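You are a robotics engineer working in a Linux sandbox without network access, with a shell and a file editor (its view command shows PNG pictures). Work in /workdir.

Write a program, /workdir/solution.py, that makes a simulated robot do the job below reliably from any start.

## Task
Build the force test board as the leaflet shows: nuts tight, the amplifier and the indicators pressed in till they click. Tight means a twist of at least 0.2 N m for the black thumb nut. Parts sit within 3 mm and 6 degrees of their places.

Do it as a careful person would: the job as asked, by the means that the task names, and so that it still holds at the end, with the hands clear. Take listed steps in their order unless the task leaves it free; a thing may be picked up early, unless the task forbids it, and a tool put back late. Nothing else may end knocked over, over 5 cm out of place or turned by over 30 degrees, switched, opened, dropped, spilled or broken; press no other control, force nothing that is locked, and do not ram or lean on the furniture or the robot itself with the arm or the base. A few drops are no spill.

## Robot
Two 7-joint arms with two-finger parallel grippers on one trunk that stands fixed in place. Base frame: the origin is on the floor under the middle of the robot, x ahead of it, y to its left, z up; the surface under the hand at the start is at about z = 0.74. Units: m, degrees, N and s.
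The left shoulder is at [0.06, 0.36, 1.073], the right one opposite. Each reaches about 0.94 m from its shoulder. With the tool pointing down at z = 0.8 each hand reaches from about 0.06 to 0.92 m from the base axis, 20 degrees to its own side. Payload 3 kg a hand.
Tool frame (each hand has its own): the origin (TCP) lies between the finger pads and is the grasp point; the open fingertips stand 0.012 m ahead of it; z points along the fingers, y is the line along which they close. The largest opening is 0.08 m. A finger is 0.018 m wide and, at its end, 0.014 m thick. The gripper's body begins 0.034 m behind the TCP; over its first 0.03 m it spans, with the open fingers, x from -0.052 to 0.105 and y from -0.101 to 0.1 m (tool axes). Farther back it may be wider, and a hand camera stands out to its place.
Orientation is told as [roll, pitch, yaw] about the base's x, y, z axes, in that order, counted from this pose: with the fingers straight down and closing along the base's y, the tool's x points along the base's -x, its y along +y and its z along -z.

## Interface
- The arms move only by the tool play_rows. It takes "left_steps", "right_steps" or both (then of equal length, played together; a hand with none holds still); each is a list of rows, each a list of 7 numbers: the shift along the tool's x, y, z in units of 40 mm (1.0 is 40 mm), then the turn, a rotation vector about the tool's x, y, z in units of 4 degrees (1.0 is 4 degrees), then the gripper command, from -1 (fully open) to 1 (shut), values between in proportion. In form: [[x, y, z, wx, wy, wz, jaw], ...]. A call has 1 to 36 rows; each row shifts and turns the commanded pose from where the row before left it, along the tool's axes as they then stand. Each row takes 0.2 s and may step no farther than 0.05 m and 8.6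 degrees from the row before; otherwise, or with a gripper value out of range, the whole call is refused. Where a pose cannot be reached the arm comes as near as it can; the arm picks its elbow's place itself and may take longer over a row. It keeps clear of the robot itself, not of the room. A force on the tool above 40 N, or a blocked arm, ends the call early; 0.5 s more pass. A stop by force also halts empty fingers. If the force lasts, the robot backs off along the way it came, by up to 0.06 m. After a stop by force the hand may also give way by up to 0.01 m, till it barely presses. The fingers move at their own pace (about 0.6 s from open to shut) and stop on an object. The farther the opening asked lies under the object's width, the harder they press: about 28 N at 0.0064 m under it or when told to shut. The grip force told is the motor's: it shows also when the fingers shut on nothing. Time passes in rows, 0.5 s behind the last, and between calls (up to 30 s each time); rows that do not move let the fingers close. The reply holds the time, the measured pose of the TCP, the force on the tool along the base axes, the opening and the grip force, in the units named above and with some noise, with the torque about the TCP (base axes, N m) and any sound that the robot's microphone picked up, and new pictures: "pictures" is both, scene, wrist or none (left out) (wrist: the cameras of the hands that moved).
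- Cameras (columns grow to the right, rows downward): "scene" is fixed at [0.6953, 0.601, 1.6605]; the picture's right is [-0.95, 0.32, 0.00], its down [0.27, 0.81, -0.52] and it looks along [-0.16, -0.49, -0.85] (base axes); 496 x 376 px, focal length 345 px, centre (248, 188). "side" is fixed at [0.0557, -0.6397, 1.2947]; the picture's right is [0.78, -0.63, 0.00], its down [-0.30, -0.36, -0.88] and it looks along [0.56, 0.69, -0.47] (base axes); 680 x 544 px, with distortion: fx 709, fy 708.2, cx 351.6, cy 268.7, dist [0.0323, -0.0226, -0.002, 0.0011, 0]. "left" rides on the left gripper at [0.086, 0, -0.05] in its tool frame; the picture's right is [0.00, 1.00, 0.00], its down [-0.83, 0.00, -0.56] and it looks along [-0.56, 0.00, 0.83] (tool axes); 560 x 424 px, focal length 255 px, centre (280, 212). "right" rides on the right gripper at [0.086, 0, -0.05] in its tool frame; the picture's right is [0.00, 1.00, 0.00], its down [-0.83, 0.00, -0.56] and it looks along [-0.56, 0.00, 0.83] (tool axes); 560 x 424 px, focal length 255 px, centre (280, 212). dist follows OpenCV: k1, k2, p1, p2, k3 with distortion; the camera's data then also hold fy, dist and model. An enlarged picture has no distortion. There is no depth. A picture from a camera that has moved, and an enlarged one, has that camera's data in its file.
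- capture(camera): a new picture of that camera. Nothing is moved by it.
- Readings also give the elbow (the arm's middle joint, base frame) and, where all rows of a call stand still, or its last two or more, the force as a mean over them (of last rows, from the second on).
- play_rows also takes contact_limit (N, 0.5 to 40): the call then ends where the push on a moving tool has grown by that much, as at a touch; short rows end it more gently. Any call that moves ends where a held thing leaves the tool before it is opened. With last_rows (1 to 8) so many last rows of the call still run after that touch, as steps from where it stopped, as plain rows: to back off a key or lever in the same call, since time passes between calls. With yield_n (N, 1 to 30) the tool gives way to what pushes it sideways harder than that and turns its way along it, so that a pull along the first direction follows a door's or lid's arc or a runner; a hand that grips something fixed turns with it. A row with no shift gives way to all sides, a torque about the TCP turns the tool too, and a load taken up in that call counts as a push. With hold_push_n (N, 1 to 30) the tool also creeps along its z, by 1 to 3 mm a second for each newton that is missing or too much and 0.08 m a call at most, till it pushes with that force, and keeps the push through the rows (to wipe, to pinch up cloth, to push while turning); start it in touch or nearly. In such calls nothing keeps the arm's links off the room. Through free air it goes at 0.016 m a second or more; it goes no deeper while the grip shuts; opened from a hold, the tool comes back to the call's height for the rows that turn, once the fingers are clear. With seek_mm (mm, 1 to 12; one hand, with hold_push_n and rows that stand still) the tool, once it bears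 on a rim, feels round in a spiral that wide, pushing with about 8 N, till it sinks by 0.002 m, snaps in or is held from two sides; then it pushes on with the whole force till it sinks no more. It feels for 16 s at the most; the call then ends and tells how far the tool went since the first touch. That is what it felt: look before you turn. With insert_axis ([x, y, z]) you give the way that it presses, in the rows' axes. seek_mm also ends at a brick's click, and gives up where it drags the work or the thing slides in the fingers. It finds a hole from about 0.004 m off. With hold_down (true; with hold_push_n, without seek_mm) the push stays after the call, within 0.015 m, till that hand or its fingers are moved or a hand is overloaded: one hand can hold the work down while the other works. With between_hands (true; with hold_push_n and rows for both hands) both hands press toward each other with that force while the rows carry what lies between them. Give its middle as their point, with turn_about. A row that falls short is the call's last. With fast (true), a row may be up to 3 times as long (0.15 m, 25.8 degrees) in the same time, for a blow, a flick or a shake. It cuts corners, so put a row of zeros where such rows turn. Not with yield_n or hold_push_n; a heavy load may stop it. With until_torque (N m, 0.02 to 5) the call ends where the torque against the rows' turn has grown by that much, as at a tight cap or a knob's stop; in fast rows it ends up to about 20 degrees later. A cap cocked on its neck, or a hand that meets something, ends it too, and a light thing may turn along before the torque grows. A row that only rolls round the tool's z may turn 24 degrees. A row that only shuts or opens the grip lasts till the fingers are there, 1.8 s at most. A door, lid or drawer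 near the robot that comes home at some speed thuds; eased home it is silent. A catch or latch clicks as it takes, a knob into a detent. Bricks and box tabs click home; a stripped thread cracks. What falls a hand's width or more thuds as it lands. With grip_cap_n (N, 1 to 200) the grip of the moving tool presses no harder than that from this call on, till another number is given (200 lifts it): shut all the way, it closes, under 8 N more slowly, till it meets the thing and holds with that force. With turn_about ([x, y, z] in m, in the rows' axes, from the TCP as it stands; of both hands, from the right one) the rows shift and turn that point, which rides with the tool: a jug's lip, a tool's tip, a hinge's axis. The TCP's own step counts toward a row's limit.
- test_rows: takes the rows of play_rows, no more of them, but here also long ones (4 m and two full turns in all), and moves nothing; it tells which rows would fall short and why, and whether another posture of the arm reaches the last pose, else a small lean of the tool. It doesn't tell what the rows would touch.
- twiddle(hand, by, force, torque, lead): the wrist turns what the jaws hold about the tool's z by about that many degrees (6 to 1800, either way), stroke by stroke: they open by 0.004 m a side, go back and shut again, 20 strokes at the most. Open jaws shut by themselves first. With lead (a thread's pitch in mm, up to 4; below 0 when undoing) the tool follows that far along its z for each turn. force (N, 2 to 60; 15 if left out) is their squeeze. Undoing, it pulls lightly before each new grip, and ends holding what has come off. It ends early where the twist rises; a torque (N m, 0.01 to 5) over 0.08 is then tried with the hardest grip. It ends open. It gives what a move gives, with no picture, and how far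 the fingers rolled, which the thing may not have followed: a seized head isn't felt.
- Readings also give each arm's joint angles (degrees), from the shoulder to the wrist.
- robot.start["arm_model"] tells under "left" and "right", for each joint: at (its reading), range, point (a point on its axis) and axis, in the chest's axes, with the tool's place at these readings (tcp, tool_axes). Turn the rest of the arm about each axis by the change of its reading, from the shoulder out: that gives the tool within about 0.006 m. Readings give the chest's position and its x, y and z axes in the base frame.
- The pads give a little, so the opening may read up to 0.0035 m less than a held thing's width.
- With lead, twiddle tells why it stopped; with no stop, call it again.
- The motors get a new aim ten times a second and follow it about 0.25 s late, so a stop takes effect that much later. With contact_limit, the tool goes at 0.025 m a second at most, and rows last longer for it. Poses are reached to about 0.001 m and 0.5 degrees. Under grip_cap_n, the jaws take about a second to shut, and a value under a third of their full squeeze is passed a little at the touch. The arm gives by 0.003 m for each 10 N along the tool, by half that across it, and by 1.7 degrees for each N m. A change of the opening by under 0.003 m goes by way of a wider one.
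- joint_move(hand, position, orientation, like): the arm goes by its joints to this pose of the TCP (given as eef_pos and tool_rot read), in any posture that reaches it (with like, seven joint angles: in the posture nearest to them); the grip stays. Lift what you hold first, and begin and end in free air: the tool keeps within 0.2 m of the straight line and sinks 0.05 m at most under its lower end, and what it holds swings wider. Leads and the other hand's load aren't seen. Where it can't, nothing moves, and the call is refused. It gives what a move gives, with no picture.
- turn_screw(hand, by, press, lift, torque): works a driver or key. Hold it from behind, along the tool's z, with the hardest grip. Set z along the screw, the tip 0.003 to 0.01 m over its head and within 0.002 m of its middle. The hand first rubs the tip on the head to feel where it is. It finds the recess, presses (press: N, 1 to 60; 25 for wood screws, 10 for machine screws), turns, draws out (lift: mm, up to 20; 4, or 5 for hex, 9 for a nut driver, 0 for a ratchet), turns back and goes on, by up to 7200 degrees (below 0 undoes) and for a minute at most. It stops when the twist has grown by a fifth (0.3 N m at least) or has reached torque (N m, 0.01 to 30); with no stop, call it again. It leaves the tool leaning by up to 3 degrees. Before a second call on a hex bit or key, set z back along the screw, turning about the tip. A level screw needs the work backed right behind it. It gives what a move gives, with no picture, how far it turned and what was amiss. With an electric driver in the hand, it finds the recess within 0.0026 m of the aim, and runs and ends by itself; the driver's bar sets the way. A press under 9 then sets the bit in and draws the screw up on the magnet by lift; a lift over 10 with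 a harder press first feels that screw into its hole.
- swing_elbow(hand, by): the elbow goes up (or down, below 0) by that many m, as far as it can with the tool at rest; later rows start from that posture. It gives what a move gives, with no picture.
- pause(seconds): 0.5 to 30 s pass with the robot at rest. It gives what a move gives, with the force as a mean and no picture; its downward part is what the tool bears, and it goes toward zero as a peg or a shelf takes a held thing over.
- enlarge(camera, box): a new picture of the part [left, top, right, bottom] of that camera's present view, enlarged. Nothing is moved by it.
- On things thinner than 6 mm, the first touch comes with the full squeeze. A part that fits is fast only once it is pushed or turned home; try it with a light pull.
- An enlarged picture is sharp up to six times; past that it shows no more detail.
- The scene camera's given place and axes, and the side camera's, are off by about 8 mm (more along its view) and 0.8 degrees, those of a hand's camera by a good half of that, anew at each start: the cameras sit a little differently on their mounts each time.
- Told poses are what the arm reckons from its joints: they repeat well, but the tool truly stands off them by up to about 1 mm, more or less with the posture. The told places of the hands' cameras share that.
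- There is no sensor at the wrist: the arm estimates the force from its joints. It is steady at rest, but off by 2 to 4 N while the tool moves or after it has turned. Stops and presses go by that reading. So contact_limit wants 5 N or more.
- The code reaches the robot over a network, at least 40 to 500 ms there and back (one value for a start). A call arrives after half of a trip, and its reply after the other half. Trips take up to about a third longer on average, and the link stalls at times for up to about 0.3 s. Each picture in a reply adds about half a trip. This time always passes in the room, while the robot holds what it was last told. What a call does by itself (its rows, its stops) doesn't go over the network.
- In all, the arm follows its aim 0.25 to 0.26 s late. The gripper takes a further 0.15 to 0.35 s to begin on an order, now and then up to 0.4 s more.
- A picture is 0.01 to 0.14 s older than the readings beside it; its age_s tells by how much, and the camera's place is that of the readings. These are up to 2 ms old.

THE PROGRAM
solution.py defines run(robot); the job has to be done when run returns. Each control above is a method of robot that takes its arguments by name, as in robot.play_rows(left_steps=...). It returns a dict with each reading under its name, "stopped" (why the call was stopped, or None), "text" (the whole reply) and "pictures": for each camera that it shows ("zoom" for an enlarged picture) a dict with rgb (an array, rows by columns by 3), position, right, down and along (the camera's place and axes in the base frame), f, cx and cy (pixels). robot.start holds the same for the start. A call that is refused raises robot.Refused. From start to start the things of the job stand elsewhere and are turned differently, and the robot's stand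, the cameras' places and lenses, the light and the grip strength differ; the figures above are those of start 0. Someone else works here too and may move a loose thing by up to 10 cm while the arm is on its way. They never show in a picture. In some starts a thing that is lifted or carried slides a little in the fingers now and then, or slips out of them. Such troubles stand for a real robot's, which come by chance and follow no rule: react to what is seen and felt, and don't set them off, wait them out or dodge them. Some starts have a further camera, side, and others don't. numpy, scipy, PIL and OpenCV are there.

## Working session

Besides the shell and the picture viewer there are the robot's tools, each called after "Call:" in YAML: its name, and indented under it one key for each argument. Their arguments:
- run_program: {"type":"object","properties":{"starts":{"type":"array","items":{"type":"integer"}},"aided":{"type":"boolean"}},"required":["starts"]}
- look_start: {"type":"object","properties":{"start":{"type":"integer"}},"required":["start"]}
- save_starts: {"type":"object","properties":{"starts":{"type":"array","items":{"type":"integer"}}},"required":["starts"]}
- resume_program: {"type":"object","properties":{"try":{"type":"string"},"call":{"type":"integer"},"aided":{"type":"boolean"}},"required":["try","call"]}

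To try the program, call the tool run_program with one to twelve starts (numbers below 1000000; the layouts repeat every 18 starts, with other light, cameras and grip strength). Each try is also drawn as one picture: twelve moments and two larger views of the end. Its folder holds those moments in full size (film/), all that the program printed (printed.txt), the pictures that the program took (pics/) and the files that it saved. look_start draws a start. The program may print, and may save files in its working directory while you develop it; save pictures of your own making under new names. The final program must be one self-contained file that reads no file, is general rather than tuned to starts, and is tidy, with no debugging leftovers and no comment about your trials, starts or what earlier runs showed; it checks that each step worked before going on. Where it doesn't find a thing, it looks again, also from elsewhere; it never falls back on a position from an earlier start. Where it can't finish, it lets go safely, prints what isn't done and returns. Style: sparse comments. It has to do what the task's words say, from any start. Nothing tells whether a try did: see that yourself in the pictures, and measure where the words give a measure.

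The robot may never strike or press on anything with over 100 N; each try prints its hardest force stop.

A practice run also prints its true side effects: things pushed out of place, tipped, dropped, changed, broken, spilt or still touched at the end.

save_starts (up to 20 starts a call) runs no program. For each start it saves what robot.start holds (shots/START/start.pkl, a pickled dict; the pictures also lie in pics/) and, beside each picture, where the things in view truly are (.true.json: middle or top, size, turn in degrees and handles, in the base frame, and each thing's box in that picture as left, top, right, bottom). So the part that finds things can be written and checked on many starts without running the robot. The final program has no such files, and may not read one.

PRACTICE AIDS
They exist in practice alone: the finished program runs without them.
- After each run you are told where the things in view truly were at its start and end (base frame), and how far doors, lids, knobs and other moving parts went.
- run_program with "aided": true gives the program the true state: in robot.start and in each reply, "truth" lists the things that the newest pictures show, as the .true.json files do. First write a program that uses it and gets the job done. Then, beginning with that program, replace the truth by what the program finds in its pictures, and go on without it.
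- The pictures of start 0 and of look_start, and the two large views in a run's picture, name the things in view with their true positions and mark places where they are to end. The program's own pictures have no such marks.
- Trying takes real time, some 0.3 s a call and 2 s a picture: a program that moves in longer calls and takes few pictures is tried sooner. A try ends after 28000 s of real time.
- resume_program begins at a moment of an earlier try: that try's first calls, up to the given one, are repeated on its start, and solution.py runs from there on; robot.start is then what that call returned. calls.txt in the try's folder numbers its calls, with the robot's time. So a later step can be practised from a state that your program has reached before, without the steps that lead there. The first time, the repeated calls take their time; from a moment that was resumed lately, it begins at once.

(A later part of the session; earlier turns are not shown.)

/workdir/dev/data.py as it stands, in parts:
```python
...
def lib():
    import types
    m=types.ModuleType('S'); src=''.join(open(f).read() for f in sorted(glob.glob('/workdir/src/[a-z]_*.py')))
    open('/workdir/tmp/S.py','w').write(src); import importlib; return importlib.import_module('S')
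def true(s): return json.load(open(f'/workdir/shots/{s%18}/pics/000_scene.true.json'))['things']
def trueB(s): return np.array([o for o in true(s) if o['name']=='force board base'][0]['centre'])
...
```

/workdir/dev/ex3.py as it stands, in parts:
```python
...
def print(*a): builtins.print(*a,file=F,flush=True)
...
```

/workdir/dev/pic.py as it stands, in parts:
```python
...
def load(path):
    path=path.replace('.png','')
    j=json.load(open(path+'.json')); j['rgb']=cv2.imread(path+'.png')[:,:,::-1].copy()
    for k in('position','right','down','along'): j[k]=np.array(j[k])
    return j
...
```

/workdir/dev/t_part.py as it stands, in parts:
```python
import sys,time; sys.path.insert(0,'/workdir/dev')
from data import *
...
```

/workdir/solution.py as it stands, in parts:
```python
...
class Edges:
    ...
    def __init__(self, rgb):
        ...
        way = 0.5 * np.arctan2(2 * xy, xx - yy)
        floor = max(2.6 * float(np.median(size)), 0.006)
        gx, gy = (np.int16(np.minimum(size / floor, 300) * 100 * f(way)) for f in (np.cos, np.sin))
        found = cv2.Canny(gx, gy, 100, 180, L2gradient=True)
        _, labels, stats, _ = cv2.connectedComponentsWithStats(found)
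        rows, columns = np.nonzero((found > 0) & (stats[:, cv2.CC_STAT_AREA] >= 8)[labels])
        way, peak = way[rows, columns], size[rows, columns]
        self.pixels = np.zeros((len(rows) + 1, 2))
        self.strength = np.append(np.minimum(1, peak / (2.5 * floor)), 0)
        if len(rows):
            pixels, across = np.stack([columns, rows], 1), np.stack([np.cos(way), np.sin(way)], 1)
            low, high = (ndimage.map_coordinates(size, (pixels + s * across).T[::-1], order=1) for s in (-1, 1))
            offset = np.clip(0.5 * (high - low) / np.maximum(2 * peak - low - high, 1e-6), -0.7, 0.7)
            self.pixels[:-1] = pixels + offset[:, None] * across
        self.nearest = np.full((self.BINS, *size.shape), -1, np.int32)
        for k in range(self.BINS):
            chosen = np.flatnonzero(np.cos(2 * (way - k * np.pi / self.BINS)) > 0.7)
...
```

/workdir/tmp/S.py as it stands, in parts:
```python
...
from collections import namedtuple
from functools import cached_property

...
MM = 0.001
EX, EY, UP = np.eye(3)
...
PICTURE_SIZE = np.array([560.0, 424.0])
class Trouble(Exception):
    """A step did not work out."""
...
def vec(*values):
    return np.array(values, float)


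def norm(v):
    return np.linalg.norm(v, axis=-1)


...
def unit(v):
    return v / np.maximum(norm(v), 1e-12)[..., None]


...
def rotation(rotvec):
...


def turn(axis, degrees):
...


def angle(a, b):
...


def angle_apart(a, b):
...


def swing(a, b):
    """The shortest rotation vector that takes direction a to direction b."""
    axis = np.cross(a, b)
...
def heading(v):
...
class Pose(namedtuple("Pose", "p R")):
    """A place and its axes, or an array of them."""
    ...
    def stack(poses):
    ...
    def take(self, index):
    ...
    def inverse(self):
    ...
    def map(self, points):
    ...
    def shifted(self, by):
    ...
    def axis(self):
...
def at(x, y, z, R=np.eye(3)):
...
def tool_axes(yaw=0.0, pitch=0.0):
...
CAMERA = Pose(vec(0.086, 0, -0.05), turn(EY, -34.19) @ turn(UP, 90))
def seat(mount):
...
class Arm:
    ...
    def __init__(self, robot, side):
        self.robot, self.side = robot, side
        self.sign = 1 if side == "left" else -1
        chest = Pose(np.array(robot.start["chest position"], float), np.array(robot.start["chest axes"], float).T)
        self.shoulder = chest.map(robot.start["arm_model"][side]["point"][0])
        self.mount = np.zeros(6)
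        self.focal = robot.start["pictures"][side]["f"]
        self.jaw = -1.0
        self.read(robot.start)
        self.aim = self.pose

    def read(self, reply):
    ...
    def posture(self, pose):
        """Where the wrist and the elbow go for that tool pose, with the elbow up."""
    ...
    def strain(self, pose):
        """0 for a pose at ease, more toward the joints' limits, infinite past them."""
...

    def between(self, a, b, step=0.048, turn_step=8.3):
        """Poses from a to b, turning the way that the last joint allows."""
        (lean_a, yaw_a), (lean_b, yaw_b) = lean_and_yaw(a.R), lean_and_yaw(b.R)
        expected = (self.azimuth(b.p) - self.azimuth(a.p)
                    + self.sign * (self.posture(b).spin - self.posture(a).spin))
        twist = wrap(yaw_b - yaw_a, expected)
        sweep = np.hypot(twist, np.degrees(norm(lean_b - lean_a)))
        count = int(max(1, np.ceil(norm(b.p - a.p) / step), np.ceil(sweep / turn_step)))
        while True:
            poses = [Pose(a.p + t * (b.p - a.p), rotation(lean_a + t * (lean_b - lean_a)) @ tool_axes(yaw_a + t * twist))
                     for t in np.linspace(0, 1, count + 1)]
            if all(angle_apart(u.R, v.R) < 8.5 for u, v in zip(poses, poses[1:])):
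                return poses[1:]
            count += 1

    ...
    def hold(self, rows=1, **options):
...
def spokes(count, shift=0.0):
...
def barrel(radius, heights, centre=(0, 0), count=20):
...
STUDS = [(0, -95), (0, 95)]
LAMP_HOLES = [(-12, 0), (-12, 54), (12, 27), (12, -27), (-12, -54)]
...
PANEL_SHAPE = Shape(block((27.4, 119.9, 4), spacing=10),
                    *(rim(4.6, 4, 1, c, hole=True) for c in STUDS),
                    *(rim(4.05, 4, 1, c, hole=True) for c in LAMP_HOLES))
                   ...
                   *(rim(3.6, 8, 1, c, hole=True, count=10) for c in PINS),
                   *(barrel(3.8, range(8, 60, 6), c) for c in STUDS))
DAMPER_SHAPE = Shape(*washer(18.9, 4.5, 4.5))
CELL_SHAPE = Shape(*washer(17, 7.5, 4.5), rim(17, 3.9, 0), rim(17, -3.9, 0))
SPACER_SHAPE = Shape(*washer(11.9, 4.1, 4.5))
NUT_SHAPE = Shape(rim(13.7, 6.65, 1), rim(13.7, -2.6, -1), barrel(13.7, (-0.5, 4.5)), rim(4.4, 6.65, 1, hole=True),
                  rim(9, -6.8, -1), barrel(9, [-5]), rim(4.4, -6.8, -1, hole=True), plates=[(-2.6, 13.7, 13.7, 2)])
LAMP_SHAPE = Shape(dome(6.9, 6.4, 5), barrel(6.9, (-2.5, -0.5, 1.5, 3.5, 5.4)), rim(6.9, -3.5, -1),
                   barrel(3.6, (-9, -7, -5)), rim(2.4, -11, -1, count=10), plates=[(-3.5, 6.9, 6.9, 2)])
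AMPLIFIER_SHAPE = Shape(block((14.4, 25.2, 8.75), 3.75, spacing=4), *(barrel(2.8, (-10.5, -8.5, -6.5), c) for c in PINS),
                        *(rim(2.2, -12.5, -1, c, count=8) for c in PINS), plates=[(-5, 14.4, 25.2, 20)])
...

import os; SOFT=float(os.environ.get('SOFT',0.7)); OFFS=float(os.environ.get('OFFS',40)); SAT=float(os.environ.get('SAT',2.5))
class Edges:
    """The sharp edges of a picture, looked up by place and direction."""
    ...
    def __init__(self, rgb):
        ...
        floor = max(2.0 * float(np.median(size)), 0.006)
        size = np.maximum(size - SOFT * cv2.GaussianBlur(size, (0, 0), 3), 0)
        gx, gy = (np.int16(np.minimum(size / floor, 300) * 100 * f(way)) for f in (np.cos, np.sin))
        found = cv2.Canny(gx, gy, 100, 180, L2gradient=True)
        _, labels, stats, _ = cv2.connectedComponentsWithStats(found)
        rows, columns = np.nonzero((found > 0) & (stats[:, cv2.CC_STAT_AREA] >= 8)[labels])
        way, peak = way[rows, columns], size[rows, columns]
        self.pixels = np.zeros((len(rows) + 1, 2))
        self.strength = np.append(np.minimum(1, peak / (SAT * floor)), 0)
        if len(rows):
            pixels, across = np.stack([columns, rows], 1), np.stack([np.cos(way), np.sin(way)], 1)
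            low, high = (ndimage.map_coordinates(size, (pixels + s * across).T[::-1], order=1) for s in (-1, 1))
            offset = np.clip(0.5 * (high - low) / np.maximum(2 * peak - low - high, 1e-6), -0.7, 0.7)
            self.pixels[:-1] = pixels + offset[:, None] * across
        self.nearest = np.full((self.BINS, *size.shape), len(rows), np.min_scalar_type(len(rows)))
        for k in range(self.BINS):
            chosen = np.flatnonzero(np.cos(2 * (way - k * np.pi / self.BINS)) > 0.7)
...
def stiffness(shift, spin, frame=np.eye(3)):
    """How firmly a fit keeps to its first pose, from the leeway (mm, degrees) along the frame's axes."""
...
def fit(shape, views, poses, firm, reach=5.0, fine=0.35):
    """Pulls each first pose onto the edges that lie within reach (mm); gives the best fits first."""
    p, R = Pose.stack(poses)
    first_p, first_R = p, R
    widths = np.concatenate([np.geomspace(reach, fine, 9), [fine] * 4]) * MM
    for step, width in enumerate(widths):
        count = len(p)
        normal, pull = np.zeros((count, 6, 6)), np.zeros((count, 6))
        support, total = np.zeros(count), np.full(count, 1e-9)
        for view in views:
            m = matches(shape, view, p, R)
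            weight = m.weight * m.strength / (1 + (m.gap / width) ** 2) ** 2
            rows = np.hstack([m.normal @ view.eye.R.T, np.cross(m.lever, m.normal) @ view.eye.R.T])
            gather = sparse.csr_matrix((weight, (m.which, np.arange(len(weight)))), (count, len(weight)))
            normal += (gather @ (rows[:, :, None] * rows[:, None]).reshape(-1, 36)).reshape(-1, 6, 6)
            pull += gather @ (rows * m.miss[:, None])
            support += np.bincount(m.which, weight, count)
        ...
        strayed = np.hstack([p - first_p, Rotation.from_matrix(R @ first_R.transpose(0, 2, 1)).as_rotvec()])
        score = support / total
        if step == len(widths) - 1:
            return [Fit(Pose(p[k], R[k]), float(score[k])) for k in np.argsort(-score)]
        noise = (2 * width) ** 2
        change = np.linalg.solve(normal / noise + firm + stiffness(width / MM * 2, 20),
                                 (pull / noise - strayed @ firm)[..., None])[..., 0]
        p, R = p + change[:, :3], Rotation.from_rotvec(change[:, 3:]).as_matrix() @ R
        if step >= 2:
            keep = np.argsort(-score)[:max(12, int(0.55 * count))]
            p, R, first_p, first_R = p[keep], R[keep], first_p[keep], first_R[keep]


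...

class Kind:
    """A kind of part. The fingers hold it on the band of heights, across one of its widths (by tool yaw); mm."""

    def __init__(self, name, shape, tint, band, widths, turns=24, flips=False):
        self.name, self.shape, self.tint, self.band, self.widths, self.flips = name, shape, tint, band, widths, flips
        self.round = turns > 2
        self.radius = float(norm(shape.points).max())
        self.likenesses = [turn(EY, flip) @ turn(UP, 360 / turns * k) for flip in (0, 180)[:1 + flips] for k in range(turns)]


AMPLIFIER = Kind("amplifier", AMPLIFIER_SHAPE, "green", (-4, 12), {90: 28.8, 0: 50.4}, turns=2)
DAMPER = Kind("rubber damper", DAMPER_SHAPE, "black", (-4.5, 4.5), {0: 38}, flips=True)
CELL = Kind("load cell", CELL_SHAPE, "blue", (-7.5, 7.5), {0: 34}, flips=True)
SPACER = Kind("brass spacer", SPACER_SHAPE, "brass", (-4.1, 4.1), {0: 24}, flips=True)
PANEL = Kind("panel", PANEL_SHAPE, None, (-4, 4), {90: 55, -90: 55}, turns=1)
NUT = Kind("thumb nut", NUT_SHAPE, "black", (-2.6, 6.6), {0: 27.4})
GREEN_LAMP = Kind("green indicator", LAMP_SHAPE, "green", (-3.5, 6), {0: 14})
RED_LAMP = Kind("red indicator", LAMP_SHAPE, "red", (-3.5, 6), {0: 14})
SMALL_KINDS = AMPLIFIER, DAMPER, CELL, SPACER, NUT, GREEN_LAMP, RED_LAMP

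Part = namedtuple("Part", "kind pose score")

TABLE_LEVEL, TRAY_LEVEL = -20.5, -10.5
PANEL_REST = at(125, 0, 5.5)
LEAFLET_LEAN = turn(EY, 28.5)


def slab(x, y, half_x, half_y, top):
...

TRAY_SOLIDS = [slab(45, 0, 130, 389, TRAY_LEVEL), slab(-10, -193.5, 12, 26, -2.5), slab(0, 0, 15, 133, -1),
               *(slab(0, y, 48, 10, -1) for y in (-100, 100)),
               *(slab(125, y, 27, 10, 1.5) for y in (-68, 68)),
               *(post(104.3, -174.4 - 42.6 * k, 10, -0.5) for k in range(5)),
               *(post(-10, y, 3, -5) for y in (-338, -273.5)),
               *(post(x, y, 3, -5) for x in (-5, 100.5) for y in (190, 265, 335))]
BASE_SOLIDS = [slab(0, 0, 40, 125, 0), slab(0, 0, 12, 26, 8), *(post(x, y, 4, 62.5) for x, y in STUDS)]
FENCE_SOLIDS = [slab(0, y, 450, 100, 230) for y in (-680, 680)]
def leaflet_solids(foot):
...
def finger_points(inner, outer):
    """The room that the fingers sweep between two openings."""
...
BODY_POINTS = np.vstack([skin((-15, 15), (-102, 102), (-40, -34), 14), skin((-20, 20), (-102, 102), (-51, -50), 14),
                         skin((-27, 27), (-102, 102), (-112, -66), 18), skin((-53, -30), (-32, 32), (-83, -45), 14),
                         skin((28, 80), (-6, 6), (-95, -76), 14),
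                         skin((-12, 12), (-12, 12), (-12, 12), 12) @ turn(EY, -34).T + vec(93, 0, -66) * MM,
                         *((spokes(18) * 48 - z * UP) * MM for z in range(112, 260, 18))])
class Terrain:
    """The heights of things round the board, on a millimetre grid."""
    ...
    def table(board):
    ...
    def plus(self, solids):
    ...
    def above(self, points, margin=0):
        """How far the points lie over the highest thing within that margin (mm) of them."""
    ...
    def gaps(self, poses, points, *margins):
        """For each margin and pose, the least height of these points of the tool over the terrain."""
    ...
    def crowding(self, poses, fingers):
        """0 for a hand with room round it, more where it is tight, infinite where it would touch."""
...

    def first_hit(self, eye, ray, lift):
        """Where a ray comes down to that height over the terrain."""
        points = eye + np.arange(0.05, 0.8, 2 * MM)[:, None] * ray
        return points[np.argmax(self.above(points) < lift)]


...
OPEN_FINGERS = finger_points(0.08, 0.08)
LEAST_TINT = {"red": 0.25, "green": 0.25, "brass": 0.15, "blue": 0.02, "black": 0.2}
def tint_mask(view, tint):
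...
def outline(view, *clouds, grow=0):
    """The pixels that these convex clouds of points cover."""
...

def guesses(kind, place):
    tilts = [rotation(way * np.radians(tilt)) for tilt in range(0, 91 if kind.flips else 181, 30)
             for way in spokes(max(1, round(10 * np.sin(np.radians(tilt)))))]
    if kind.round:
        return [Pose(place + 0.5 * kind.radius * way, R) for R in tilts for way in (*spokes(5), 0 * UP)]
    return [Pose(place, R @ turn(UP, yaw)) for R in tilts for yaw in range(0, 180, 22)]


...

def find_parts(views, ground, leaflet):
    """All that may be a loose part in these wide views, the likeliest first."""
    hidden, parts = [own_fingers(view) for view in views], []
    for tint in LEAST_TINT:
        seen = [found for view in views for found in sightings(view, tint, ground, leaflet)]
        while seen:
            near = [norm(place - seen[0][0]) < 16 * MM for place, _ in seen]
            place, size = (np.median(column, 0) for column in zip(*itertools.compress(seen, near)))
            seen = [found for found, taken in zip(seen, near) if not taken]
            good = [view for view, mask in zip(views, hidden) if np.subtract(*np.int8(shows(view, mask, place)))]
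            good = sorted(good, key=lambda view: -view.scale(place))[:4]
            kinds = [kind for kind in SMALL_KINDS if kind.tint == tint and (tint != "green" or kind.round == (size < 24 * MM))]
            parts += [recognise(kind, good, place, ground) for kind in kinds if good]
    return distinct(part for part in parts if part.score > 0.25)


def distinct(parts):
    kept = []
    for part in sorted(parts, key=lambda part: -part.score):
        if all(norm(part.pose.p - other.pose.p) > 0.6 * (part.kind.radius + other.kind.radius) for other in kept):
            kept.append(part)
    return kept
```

```bash
cd /workdir && python3 - <<'E'
p='/workdir/src/c_fit.py'; s=open(p).read()
s=s.replace("import os; SOFT=float(os.environ.get('SOFT',0.7)); OFFS=float(os.environ.get('OFFS',40)); SAT=float(os.environ.get('SAT',2.5))\n","").replace("SOFT *","0.7 *").replace("+ OFFS","+ 40").replace("(SAT * floor)","(2.5 * floor)")
s=s.replace("np.zeros(count), np.full(count, 1e-9)","np.zeros(count), np.full(count, 3.0)")
s=s.replace("        if step >= 2:\n            keep = np.argsort(-score)[:max(12, int(0.55 * count))]","        if step >= 2:\n            keep = np.argsort(-score)[:max(12, int(0.62 * count))]")
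open(p,'w').write(s)

p='/workdir/src/b_shapes.py'; s=open(p).read()
s=s.replace("barrel(3.8, range(8, 60, 6), c)","barrel(3.8, range(38, 60, 3), c)")
open(p,'w').write(s)

p='/workdir/src/d_world.py'; s=open(p).read()
s=s.replace("BASE_SOLIDS = [slab(0, 0, 40, 125, 0), slab(0, 0, 12, 26, 8),","BASE_SOLIDS = [slab(0, 0, 40, 125, 1.5), slab(0, 0, 12, 26, 9.5),")
s=s.replace("slab(0, 0, 15, 133, -1)","slab(0, 0, 15, 133, 0)").replace("slab(0, y, 48, 10, -1)","slab(0, y, 48, 10, 0)")
a=s.index("class Kind:"); b=s.index("SMALL_KINDS")
s=s[:a]+'''class Kind:
    """A kind of part; all in mm.

    The fingers hold it on its band of heights, across one of its widths (by the tool's yaw). Over the base its middle
    first meets the board at the height touch, may be let go at entry, and ends at seat.
    """

    def __init__(self, name, shape, tint, band, widths, places, touch, entry, seat, turns=24, flips=False):
        self.name, self.shape, self.tint, self.band, self.widths = name, shape, tint, band, widths
        self.seats = [at(x, y, seat) for x, y in places]
        self.touch, self.entry = (touch - seat) * MM, (entry - seat) * MM
        self.round, self.flips = turns > 2, flips
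        self.radius = float(norm(shape.points).max())
        spins = np.array([turn(EY, flip) @ turn(UP, 360 / turns * k) for flip in (0, 180)[:1 + flips] for k in range(turns)])
        self.likenesses = Pose(np.zeros((len(spins), 3)), spins)


AMPLIFIER = Kind("amplifier", AMPLIFIER_SHAPE, "green", (-4, 12), {90: 29.5, 0: 51.5}, [(0, 0)], 22, 19, 15.5, turns=2)
DAMPER = Kind("rubber damper", DAMPER_SHAPE, "black", (-4.5, 4.5), {0: 38}, STUDS, 67.5, 52, 6.5, flips=True)
CELL = Kind("load cell", CELL_SHAPE, "blue", (-7.5, 7.5), {0: 34}, STUDS, 70.5, 54, 19.5, flips=True)
SPACER = Kind("brass spacer", SPACER_SHAPE, "brass", (-4.1, 4.1), {0: 24}, STUDS, 67, 52, 32, flips=True)
PANEL = Kind("panel", PANEL_SHAPE, None, (-4, 4), {90: 55, -90: 55}, [(0, 0)], 66.5, 44, 40.5, turns=1)
NUT = Kind("thumb nut", NUT_SHAPE, "black", (-2.6, 6.6), {0: 27.4}, STUDS, 69.5, 61, 51.5)
GREEN_LAMP = Kind("green indicator", LAMP_SHAPE, "green", (-3.5, 6), {0: 14}, LAMP_HOLES[:1], 55.5, 52.5, 48)
RED_LAMP = Kind("red indicator", LAMP_SHAPE, "red", (-3.5, 6), {0: 14}, LAMP_HOLES[1:], 55.5, 52.5, 48)
'''+s[b:]
s=s.replace('''    def first_hit(''','''    def airy(self, poses, points):
        """Whether the tool, with these points beside its body, keeps well away from everything."""
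        return self.gaps(poses, np.vstack([points, BODY_POINTS]), 18)[0] > 15 * MM

    def rest(self, shape, pose):
        """That pose, lowered or raised till the shape rests on the terrain."""
        return pose.shifted(UP * (0.3 * MM - self.above(pose.map(shape.points)).min()))

    def first_hit(''')
open(p,'w').write(s)

p='/workdir/src/e_see.py'; s=open(p).read()
a=s.index("def guesses("); b=s.index("def find_parts")
s=s[:a]+'''def guesses(kind, pose):
    if kind is PANEL:
        return jostled(pose, 4, 2, 40)
    tilts = [rotation(way * np.radians(tilt)) for tilt in range(0, 91 if kind.flips else 181, 30)
             for way in spokes(max(1, round(11 * np.sin(np.radians(tilt)))))]
    if kind.round:
        return [Pose(pose.p + 0.45 * kind.radius * way, R) for R in tilts for way in (*spokes(5), 0 * UP)]
    return [Pose(pose.p, R @ turn(UP, yaw)) for R in tilts for yaw in range(0, 180, 22)]


def jostled(pose, shift, spin, count):
    """The pose and some others round it, about that many mm and degrees off."""
    steps = np.random.default_rng(0).normal(size=(count, 2, 3))
    return [pose] + [Pose(pose.p + shift * MM * a, rotation(np.radians(spin) * b) @ pose.R) for a, b in steps]


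def squared(kind, pose):
    """The same pose of a round part with its y axis level."""
    return pose @ at(0, 0, 0, turn(UP, heading(pose.R[2]))) if kind.round else pose


def levelled(pose):
    """The nearest pose with one of the axes upright."""
    k = np.argmax(np.abs(pose.R[2]))
    return Pose(pose.p, rotation(swing(pose.R[:, k] * np.sign(pose.R[2, k]), UP)) @ pose.R)


def tint_share(kind, views, pose):
    masks = ((tint_mask(view, kind.tint), outline(view, pose.map(kind.shape.points))) for view in views)
    return max((tinted & covered).sum() / (covered.sum() + 1) for tinted, covered in masks)


def recognise(kind, views, near, ground):
    """The likeliest pose of such a part lying near that one; its score is 0 if the tint is wrong."""
    def rating(found):
        hover = ground.above(found.pose.map(kind.shape.points)).min() / MM
        return found.score - 0.025 * np.clip(abs(hover) - 2, 0, 6)

    fits = fit(kind.shape, views, guesses(kind, near), stiffness(30, 90), fine=0.45)
    again = [pose for found in fits[::2] for pose in jostled(found.pose, 1.2, 10, 6)]
    best = max(fits + fit(kind.shape, views, again, stiffness(30, 90), reach=2.5, fine=0.45), key=rating)
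    pose = squared(kind, best.pose)
    if angle_apart(levelled(pose).R, pose.R) < 12:
        level = fit(kind.shape, views, [levelled(pose)], stiffness(3, (0.01, 0.01, 5)), reach=2, fine=0.45)[0]
        if level.score > best.score - 0.15:
            resting = ground.rest(kind.shape, level.pose)
            pose = resting if norm(resting.p - level.pose.p) < 2.5 * MM else level.pose
    tinted = kind.tint is None or tint_share(kind, views, pose) > LEAST_TINT[kind.tint]
    return Part(kind, pose, rating(best) * tinted)


'''+s[b:]
s=s.replace("parts += [recognise(kind, good, place, ground) for kind in kinds if good]","parts += [recognise(kind, good, Pose(place, np.eye(3)), ground) for kind in kinds if good]")
s=s.replace("part.pose.p - other.pose.p) > 0.6 * (part.kind.radius + other.kind.radius) for other in kept):","part.pose.p - other.pose.p) > 1.2 * min(part.kind.radius, other.kind.radius) for other in kept):")
open(p,'w').write(s)
E
cat > src/f_plan.py <<'E'


# ---------------------------------------------------------------- planning

FINGER_GAP = 9 * MM
Grasps = namedtuple("Grasps", "poses widths costs")
Move = namedtuple("Move", "arm hold width source targets")


@lru_cache
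def grasps(kind):
    """The tool's poses in the part's frame at which the pads get a fair hold on its band."""
    low, high = kind.band
    line = np.linspace(low - high, high - low, 40)[:, None] / 2 * UP
    rows = []
    for (yaw, width), pitch in itertools.product(kind.widths.items(), (-53, -49, -45, -41, -30, -20, -10, 0, 10, 20, 30, 41, 45, 49)):
        R = tool_axes(yaw, pitch)
        for x, z in itertools.product(range(-8, 9, 2) if abs(pitch) > 40 else (-4, 0, 4), np.arange(3, 17, 1.5)):
            local = line @ R + vec(x, 0, z)
            bite = (high - low) * np.mean((np.abs(local[:, 0]) < 8) & (np.abs(local[:, 2] - 3.2) < 8))
            if bite > 3:
                cost = 0.4 * (min(high - low, 10) - min(bite, 10)) + (pitch / 40) ** 2 + 0.1 * abs(x) + 0.02 * abs(z - 6) + width / 50
                rows.append((Pose(((low + high) / 2 * UP - R @ vec(x, 0, z)) * MM, R), width * MM, cost))
    poses, widths, costs = zip(*rows)
    return Grasps(Pose.stack(poses), np.array(widths), np.array(costs))


def alike(kind, poses):
    """All the poses in which such a part looks as in these."""
    both = Pose.stack(poses).take(np.s_[:, None]) @ kind.likenesses
    return Pose(both.p.reshape(-1, 3), both.R.reshape(-1, 3, 3))


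def awkwardness(arms, terrain, poses, options):
    """For each arm, each of the part's poses and each grasp, what speaks against having the hand there."""
    tools = poses.take(np.s_[:, None]) @ options.poses
    costs = np.full((len(arms), *tools.p.shape[:2]), np.inf)
    for width in set(options.widths):
        chosen = (options.widths == width) & (tools.axis[..., 2] < -0.5) & (np.abs(tools.R[..., 2, 1]) < 0.55)
        strains = np.array([arm.strain(tools.take(chosen)) for arm in arms])
        reached = np.isfinite(strains).any(0)
        chosen[chosen] = reached
        costs[:, chosen] = strains[:, reached] + terrain.crowding(tools.take(chosen), finger_points(width, width + FINGER_GAP))
    return costs + 0.5 * tools.R[..., 2, 1] ** 2


def resting_places(kind, terrain, tray):
    """Poses in which a part can be laid down on the way: upright or on its side, on free ground that both arms reach."""
    poses = []
    for x, level, ys in ((-160, TABLE_LEVEL, range(-330, 331, 30)), (-62, TRAY_LEVEL, [*range(-350, -170, 30), *range(180, 360, 30)])):
        spots = [spot for spot in tray.map([vec(x, y, level) * MM for y in ys]) if terrain.above(spot, 35) > -MM]
        for spot in sorted(spots, key=lambda spot: abs(spot[1]))[:1]:
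            for tilt, yaw in itertools.product((0, 90), range(0, 360, 30)):
                if yaw == 0 or tilt and not kind.flips and kind is not PANEL or not kind.round and not tilt:
                    poses.append(terrain.rest(kind.shape, Pose(spot, turn(UP, yaw) @ turn(EY, tilt))))
    return poses


def plan_move(arms, terrain, tray, part, goals, noise):
    """The best way to bring the part to one of the goals, or else to a resting place from which it can get there."""
    kind, options = part.kind, grasps(part.kind)
    sources = alike(kind, [part.pose])
    picks = awkwardness(arms, terrain, sources, options)
    picks += np.array([0.5 * arm.parked + 0.15 * arm.travel_time(sources.take(np.s_[:, None]) @ options.poses) for arm in arms])
    start = picks.min(1) + options.costs + noise.random(picks.shape[::2]) * noise.level
    finish = awkwardness(arms, terrain, alike(kind, goals), options).min(1)
    total, targets = start + finish, goals
    if total.min() > 12:
        places = resting_places(kind, terrain, tray)
        stops = [awkwardness(arms, terrain, alike(kind, [place]), options).min(1) for place in places]
        onward = [(stop + options.costs + finish).min() + 4 for stop in stops]
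        onward = [min(first, *((stop + options.costs + other).min() + 4 + rest for other, rest in zip(stops, onward)))
                  for stop, first in zip(stops, onward)]
        for place, stop, rest in zip(places, stops, onward):
            if (start + stop).min() + rest < total.min():
                total, targets = start + stop + rest, [place]
    if not np.isfinite(total.min()):
        raise Trouble(f"no room for the fingers round the {kind.name}")
    a, g = np.unravel_index(total.argmin(), total.shape)
    return Move(arms[a], options.poses.take(g), options.widths[g], sources.take(picks[a, :, g].argmin()), targets)


def viewpoints(arm, terrain, points, distance, count, turned=False):
    """Tool poses that show the points from several sides; turned ones also differ in how the hand is turned."""
    centre = points.mean(0)
    axes = np.array([tool_axes(yaw, pitch) for yaw in range(0, 360, 15) for pitch in range(-20, 41, 10)])
    spots = np.array(list(itertools.product(np.linspace(-0.7, 0.7, 7), (-0.5, -0.2, 0.08), [1])))
    rays = (unit(spots) @ CAMERA.R.T @ axes.swapaxes(1, 2)).reshape(-1, 3)
    R, off_axis = np.repeat(axes, len(spots), 0), np.tile(norm(np.abs(spots[:, :2]) - (0.3, 0.15)), len(axes))
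    for away in (distance, 1.25 * distance, 1.5 * distance):
        tools = Pose(centre - away * rays - R @ CAMERA.p, R)
        local = (tools @ CAMERA).inverse().map(points)
        pixels = PICTURE_SIZE / 2 + arm.focal * local[..., :2] / local[..., 2:]
        sight = centre - np.linspace(0.035, away, 20)[:, None] * rays[:, None]
        cost = arm.strain(tools) + 2 * off_axis ** 2 + ((angle(rays, -UP) - 33) / 18) ** 2
        good = np.flatnonzero(np.isfinite(cost) & ((pixels > 15) & (pixels < (545, 282))).all((1, 2))
                              & (terrain.above(sight, 7).min(1) > 0) & (tools.p[:, 2] < 1.08))
        good = good[terrain.airy(tools.take(good), OPEN_FINGERS)]
        if len(good) and angle(rays[good], rays[good].mean(0)).max() > 20:
            break
    if not len(good):
        raise Trouble("no place to look from")
    tools, rays, cost = tools.take(good), rays[good], cost[good]
    chosen = [np.argmin(cost + 0.4 * arm.travel_time(tools))]
    while len(chosen) < count:
        apart = np.min([angle(rays, rays[k]) for k in chosen], 0)
        twist = np.min([angle_apart(tools.R, tools.R[k]) + angle(tools.axis, tools.axis[k]) for k in chosen], 0)
        chosen.append(np.argmin(cost + 0.3 * np.maximum(40 - apart, 0) + (-0.05 if turned else 0.06) * np.minimum(twist, 110)))
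    return [tools.take(k) for k in chosen]
E
python3 - <<'E'
p='/workdir/src/a_core.py'; s=open(p).read()
s=s.replace("from functools import cached_property","from functools import cached_property, lru_cache")
s=s.replace("        self.jaw = -1.0\n","        self.jaw, self.parked = -1.0, False\n")
s=s.replace('''    def between(self''','''    def travel_time(self, pose):
        spin = np.abs(self.posture(pose).spin - self.posture(self.aim).spin)
        return np.maximum(norm(pose.p - self.aim.p) / 0.24, np.maximum(spin, angle_apart(pose.R, self.aim.R)) / 40)

    def between(self''')
open(p,'w').write(s)
E
cat > dev/t_plan.py <<'E'
import sys,time,types; sys.path.insert(0,'/workdir/dev')
from data import *
S=lib(); np.set_printoptions(precision=1,suppress=True,linewidth=200)
from S import *
print({k.name:len(grasps(k).costs) for k in (*SMALL_KINDS,PANEL)})
class N: level=0; random=staticmethod(np.zeros)
for s in map(int,sys.argv[1:]):
    rb=types.SimpleNamespace(start=pickle.load(open(f'/workdir/shots/{s}/start.pkl','rb'))); arms=[Arm(rb,'left'),Arm(rb,'right')]
    B=trueB(s); B[2]=.7605; tray=Pose(B,np.eye(3))
    room=Terrain.table(tray).plus([tray.map(x) for x in TRAY_SOLIDS+BASE_SOLIDS+FENCE_SOLIDS+[slab(10,-520,70,55,220)]]+leaflet_solids(tray@at(215,0,TABLE_LEVEL)))
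    parts=[]
    for o in true(s):
        K=[k for k in (*SMALL_KINDS,PANEL) if k.name in o['name']]
        if not K: continue
        K=K[0]; c=np.array(o['centre']); t=o['tilt']
        Rs=[rotation(w*np.radians(t))@turn(UP,o['yaw']+90) for w in spokes(24)]
        if K is AMPLIFIER and t==90: Rs=[turn(UP,o['yaw']+90)@turn(EY,90)]
        R=min(Rs,key=lambda R:abs(room.above(Pose(c,R).map(K.shape.points)).min())+np.random.rand()*1e-4)
        parts.append(Part(K,squared(K,Pose(c,R)),1))
    built=[]
    for K in (AMPLIFIER,DAMPER,CELL,SPACER,PANEL,NUT,GREEN_LAMP,RED_LAMP):
        seats=[tray@q for q in K.seats]
        for p in sorted([p for p in parts if p.kind is K],key=lambda p:p.pose.axis[2]):
            parts=[q for q in parts if q is not p]; T=room.plus([q.pose.map(q.kind.shape.points) for q in parts]+built); t=time.time(); out=[]
            goals=[q.shifted(UP*K.entry) for q in seats]; first=p
            for leg in range(4):
                try: m=plan_move(arms,T,tray,p,goals,N)
                except Trouble as e: out.append('FAIL'); break
                tool=m.source@m.hold; out.append('%s w%.0f pitch %.0f tilt %.0f at%s'%(m.arm.side[0],m.width*1e3,np.degrees(np.arcsin(m.hold.R[2,0])),angle(tool.axis,-UP),m.hold.inverse().p[::2]*1e3))
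                if m.targets is goals: break
                p=Part(K,squared(K,m.targets[0]),1); out.append('-> %s t%.0f'%(np.int32((p.pose.p-B)*1e3),angle(p.pose.axis,UP)))
            if len(out)>1 or 'FAIL' in out or angle(first.pose.axis,UP)>40 or 'pitch 0 ' not in out[0].replace('-0 ','0 ') or len(sys.argv)<3: print(s,K.name,np.int32((first.pose.p-B)*1e3),'t%.0f h%.0f'%(angle(first.pose.axis,UP),heading(first.pose.axis)),'%.1fs'%(time.time()-t),*out,sep=' | ')
            built.append(seats.pop().map(K.shape.points))
E
python3 dev/t_plan.py 5
```

```text
{'amplifier': 1326, 'rubber damper': 563, 'load cell': 647, 'brass spacer': 544, 'thumb nut': 563, 'green indicator': 565, 'red indicator': 565, 'panel': 1016}
5 | amplifier | [ -44 -178    1] | t0 h0 | 0.2s | l w30 pitch 10 tilt 10 at[-0.7 12.9]
5 | rubber damper | [ 99 212  -5] | t0 h0 | 1.0s | l w38 pitch 0 tilt 0 at[-0.  10.5]
5 | rubber damper | [-72  81  -5] | t0 h0 | 0.6s | l w38 pitch 0 tilt 0 at[-4.  10.5]
5 | load cell | [  0 395  -4] | t34 h90 | 1.1s | l w34 pitch -10 tilt 24 at[0. 9.]
5 | load cell | [-89 246  -4] | t34 h180 | 0.7s | l w34 pitch 20 tilt 14 at[0. 9.]
5 | brass spacer | [178 427 -16] | t0 h0 | 0.9s | l w24 pitch -10 tilt 10 at[-0. 12.]
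5 | brass spacer | [84 -6 -6] | t0 h0 | 0.5s | l w24 pitch 0 tilt 0 at[-4.  10.5]
5 | panel | [125   0   5] | t0 h0 | 0.1s | l w55 pitch 0 tilt 0 at[-0.  6.]
5 | thumb nut | [ 210 -383  -13] | t180 h135 | 2.0s | FAIL
5 | thumb nut | [-108 -102  -13] | t0 h0 | 0.6s | r w27 pitch 0 tilt 0 at[-0.  8.]
5 | green indicator | [  72 -206    0] | t0 h0 | 0.5s | l w14 pitch 0 tilt 0 at[-0.   7.2]
5 | red indicator | [   4 -439   -9] | t0 h0 | 1.1s | l w14 pitch -30 tilt 30 at[-3.4 13.1]
5 | red indicator | [ -44 -359    0] | t0 h0 | 1.0s | l w14 pitch 0 tilt 0 at[-0.   7.2]
5 | red indicator | [ 120 -313    0] | t0 h0 | 0.6s | r w14 pitch 20 tilt 20 at[-4.4 11.7]
5 | red indicator | [ -31 -404   -9] | t0 h0 | 0.4s | l w14 pitch -20 tilt 20 at[4.4 8.7]
```

```bash
cd /workdir && python3 - <<'E'
p='/workdir/src/f_plan.py'; s=open(p).read()
s=s.replace('''        stops = [awkwardness(arms, terrain, alike(kind, [place]), options).min(1) for place in places]
        onward = [(stop + options.costs + finish).min() + 4 for stop in stops]
        onward = [min(first, *((stop + options.costs + other).min() + 4 + rest for other, rest in zip(stops, onward)))
                  for stop, first in zip(stops, onward)]
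        for place, stop, rest in zip(places, stops, onward):
            if (start + stop).min() + rest < total.min():
                total, targets = start + stop + rest, [place]
''','''        drops = [[place, terrain.rest(kind.shape, place @ at(0, 0, 0, turn(EY, 10)))][:1 + (place.axis[2] < 0.5)] for place in places]
        ups = [awkwardness(arms, terrain, alike(kind, [place]), options).min(1) + options.costs + 4 for place in places]
        downs = [awkwardness(arms, terrain, alike(kind, poses), options).min(1) for poses in drops]
        onward = [(up + finish).min() for up in ups]
        onward = [min(direct, *((up + down).min() + rest for down, rest in zip(downs, onward))) for up, direct in zip(ups, onward)]
        for poses, down, rest in zip(drops, downs, onward):
            if (start + down).min() + rest < total.min():
                total, targets = start + down + rest, poses
''')
open(p,'w').write(s)
E
(python3 dev/t_plan.py 0 1 2 3 4 5 6 7 8 > tmp/a.txt & python3 dev/t_plan.py 9 10 11 12 13 14 15 16 17 > tmp/b.txt; wait; cat tmp/a.txt tmp/b.txt | grep -v "pitch -\?[12]0 tilt [0-2]\?[0-9] at[^|]*$")
```

```text
{'amplifier': 1326, 'rubber damper': 563, 'load cell': 647, 'brass spacer': 544, 'thumb nut': 563, 'green indicator': 565, 'red indicator': 565, 'panel': 1016}
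0 | red indicator | [ 227 -208  -13] | t90 h90 | 3.7s | FAIL
1 | rubber damper | [-91  43  -8] | t24 h180 | 1.0s | r w38 pitch 10 tilt 34 at[-0.  9.]
1 | load cell | [190 250  -7] | t19 h15 | 1.1s | l w34 pitch -30 tilt 16 at[4. 9.]
1 | red indicator | [ -54 -445  -13] | t90 h-165 | 3.6s | FAIL
1 | red indicator | [186  55 -13] | t90 h15 | 3.3s | FAIL
2 | amplifier | [ -94 -317   -2] | t37 h-165 | 0.1s | r w52 pitch 41 tilt 17 at[-2.6 12. ]
2 | thumb nut | [ -73 -397   -8] | t52 h-90 | 0.8s | r w27 pitch -53 tilt 1 at[3.6 8.7]
2 | thumb nut | [185 -19 -11] | t19 h-30 | 0.5s | r w27 pitch -30 tilt 16 at[ 5.  12.2]
2 | red indicator | [-141 -214  -13] | t90 h-165 | 3.5s | FAIL
2 | red indicator | [  34 -448  -13] | t90 h165 | 3.2s | FAIL
3 | rubber damper | [-97 298  -9] | t19 h165 | 0.9s | l w38 pitch 41 tilt 23 at[-6.  9.]
3 | brass spacer | [120 398 -10] | t33 h90 | 0.8s | l w24 pitch -30 tilt 3 at[4.  7.5]
4 | amplifier | [  -1 -425   -8] | t0 h0 | 0.1s | r w52 pitch 45 tilt 45 at[-6.8 11.8]
4 | red indicator | [-190   26  -13] | t90 h-60 | 4.9s | l w14 pitch -45 tilt 45 at[-5.1  9.9] | -> [ -61 -200   -3] t90 | l w14 pitch -41 tilt 49 at[-1.2 12.9]
4 | red indicator | [-141 -376  -13] | t90 h-150 | 3.5s | FAIL
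5 | thumb nut | [ 210 -383  -13] | t180 h-0 | 3.6s | FAIL
5 | red indicator | [   4 -439   -9] | t0 h0 | 1.0s | l w14 pitch -30 tilt 30 at[-3.4 13.1]
6 | red indicator | [206 -15  -9] | t146 h-75 | 3.7s | FAIL
6 | red indicator | [  10 -422   -9] | t0 h0 | 0.4s | r w14 pitch 45 tilt 45 at[-4.9  9.9]
7 | rubber damper | [-95 267  -9] | t20 h180 | 1.0s | l w38 pitch 49 tilt 29 at[-4.  9.]
7 | brass spacer | [-95 204  -8] | t90 h180 | 0.9s | l w24 pitch -53 tilt 37 at[-4.  9.]
7 | green indicator | [ 190 -148  -13] | t90 h105 | 3.2s | FAIL
7 | red indicator | [  45 -434   -9] | t0 h0 | 0.6s | r w14 pitch 49 tilt 49 at[-8.9 11.3]
8 | green indicator | [  43 -437   -9] | t0 h0 | 3.2s | FAIL
8 | red indicator | [  98 -441  -13] | t90 h135 | 3.8s | FAIL
{'amplifier': 1326, 'rubber damper': 563, 'load cell': 647, 'brass spacer': 544, 'thumb nut': 563, 'green indicator': 565, 'red indicator': 565, 'panel': 1016}
9 | amplifier | [-111 -243   -8] | t28 h135 | 0.2s | l w52 pitch 30 tilt 2 at[-6. 14.]
9 | red indicator | [  19 -183    0] | t0 h0 | 0.7s | r w14 pitch 30 tilt 30 at[-4.6 10.1]
10 | amplifier | [  80 -261    1] | t28 h-0 | 0.1s | r w52 pitch -30 tilt 2 at[-2.  12.5]
10 | rubber damper | [-90 354  -7] | t26 h180 | 1.0s | l w38 pitch 41 tilt 15 at[-6.  9.]
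10 | green indicator | [-194 -342  -13] | t90 h-60 | 3.4s | r w14 pitch -53 tilt 37 at[-3.  11.3] | -> [-61 180  -3] t90 | r w14 pitch -41 tilt 49 at[-1.2 12.9]
11 | thumb nut | [ 183 -293   -8] | t48 h-0 | 0.8s | r w27 pitch -49 tilt 1 at[3.5 8.8]
11 | green indicator | [ -15 -411   -9] | t0 h0 | 0.5s | l w14 pitch -30 tilt 30 at[4.6 8.6]
13 | thumb nut | [  73 -427  -13] | t0 h0 | 1.0s | l w27 pitch -30 tilt 30 at[ 5.  10.7]
13 | red indicator | [   0 -437   -9] | t0 h0 | 0.6s | l w14 pitch -30 tilt 30 at[ 0.6 11.6]
14 | amplifier | [ -91 -403   -8] | t28 h45 | 4.5s | FAIL
14 | thumb nut | [  -1 -441  -13] | t0 h0 | 3.5s | FAIL
14 | green indicator | [  50 -439   -9] | t0 h0 | 3.3s | FAIL
15 | load cell | [-102  190   -7] | t17 h165 | 0.7s | l w34 pitch 30 tilt 14 at[-0.   7.5]
15 | red indicator | [ 223 -234   -9] | t0 h0 | 0.3s | r w14 pitch 30 tilt 30 at[-4.6  8.6]
16 | brass spacer | [185 105 -10] | t28 h15 | 0.9s | l w24 pitch -41 tilt 15 at[ 8. 12.]
16 | red indicator | [  25 -439   -9] | t0 h0 | 4.0s | FAIL
17 | amplifier | [  44 -411   -8] | t27 h-45 | 4.8s | FAIL
17 | thumb nut | [ -27 -428  -13] | t0 h0 | 3.5s | FAIL
```

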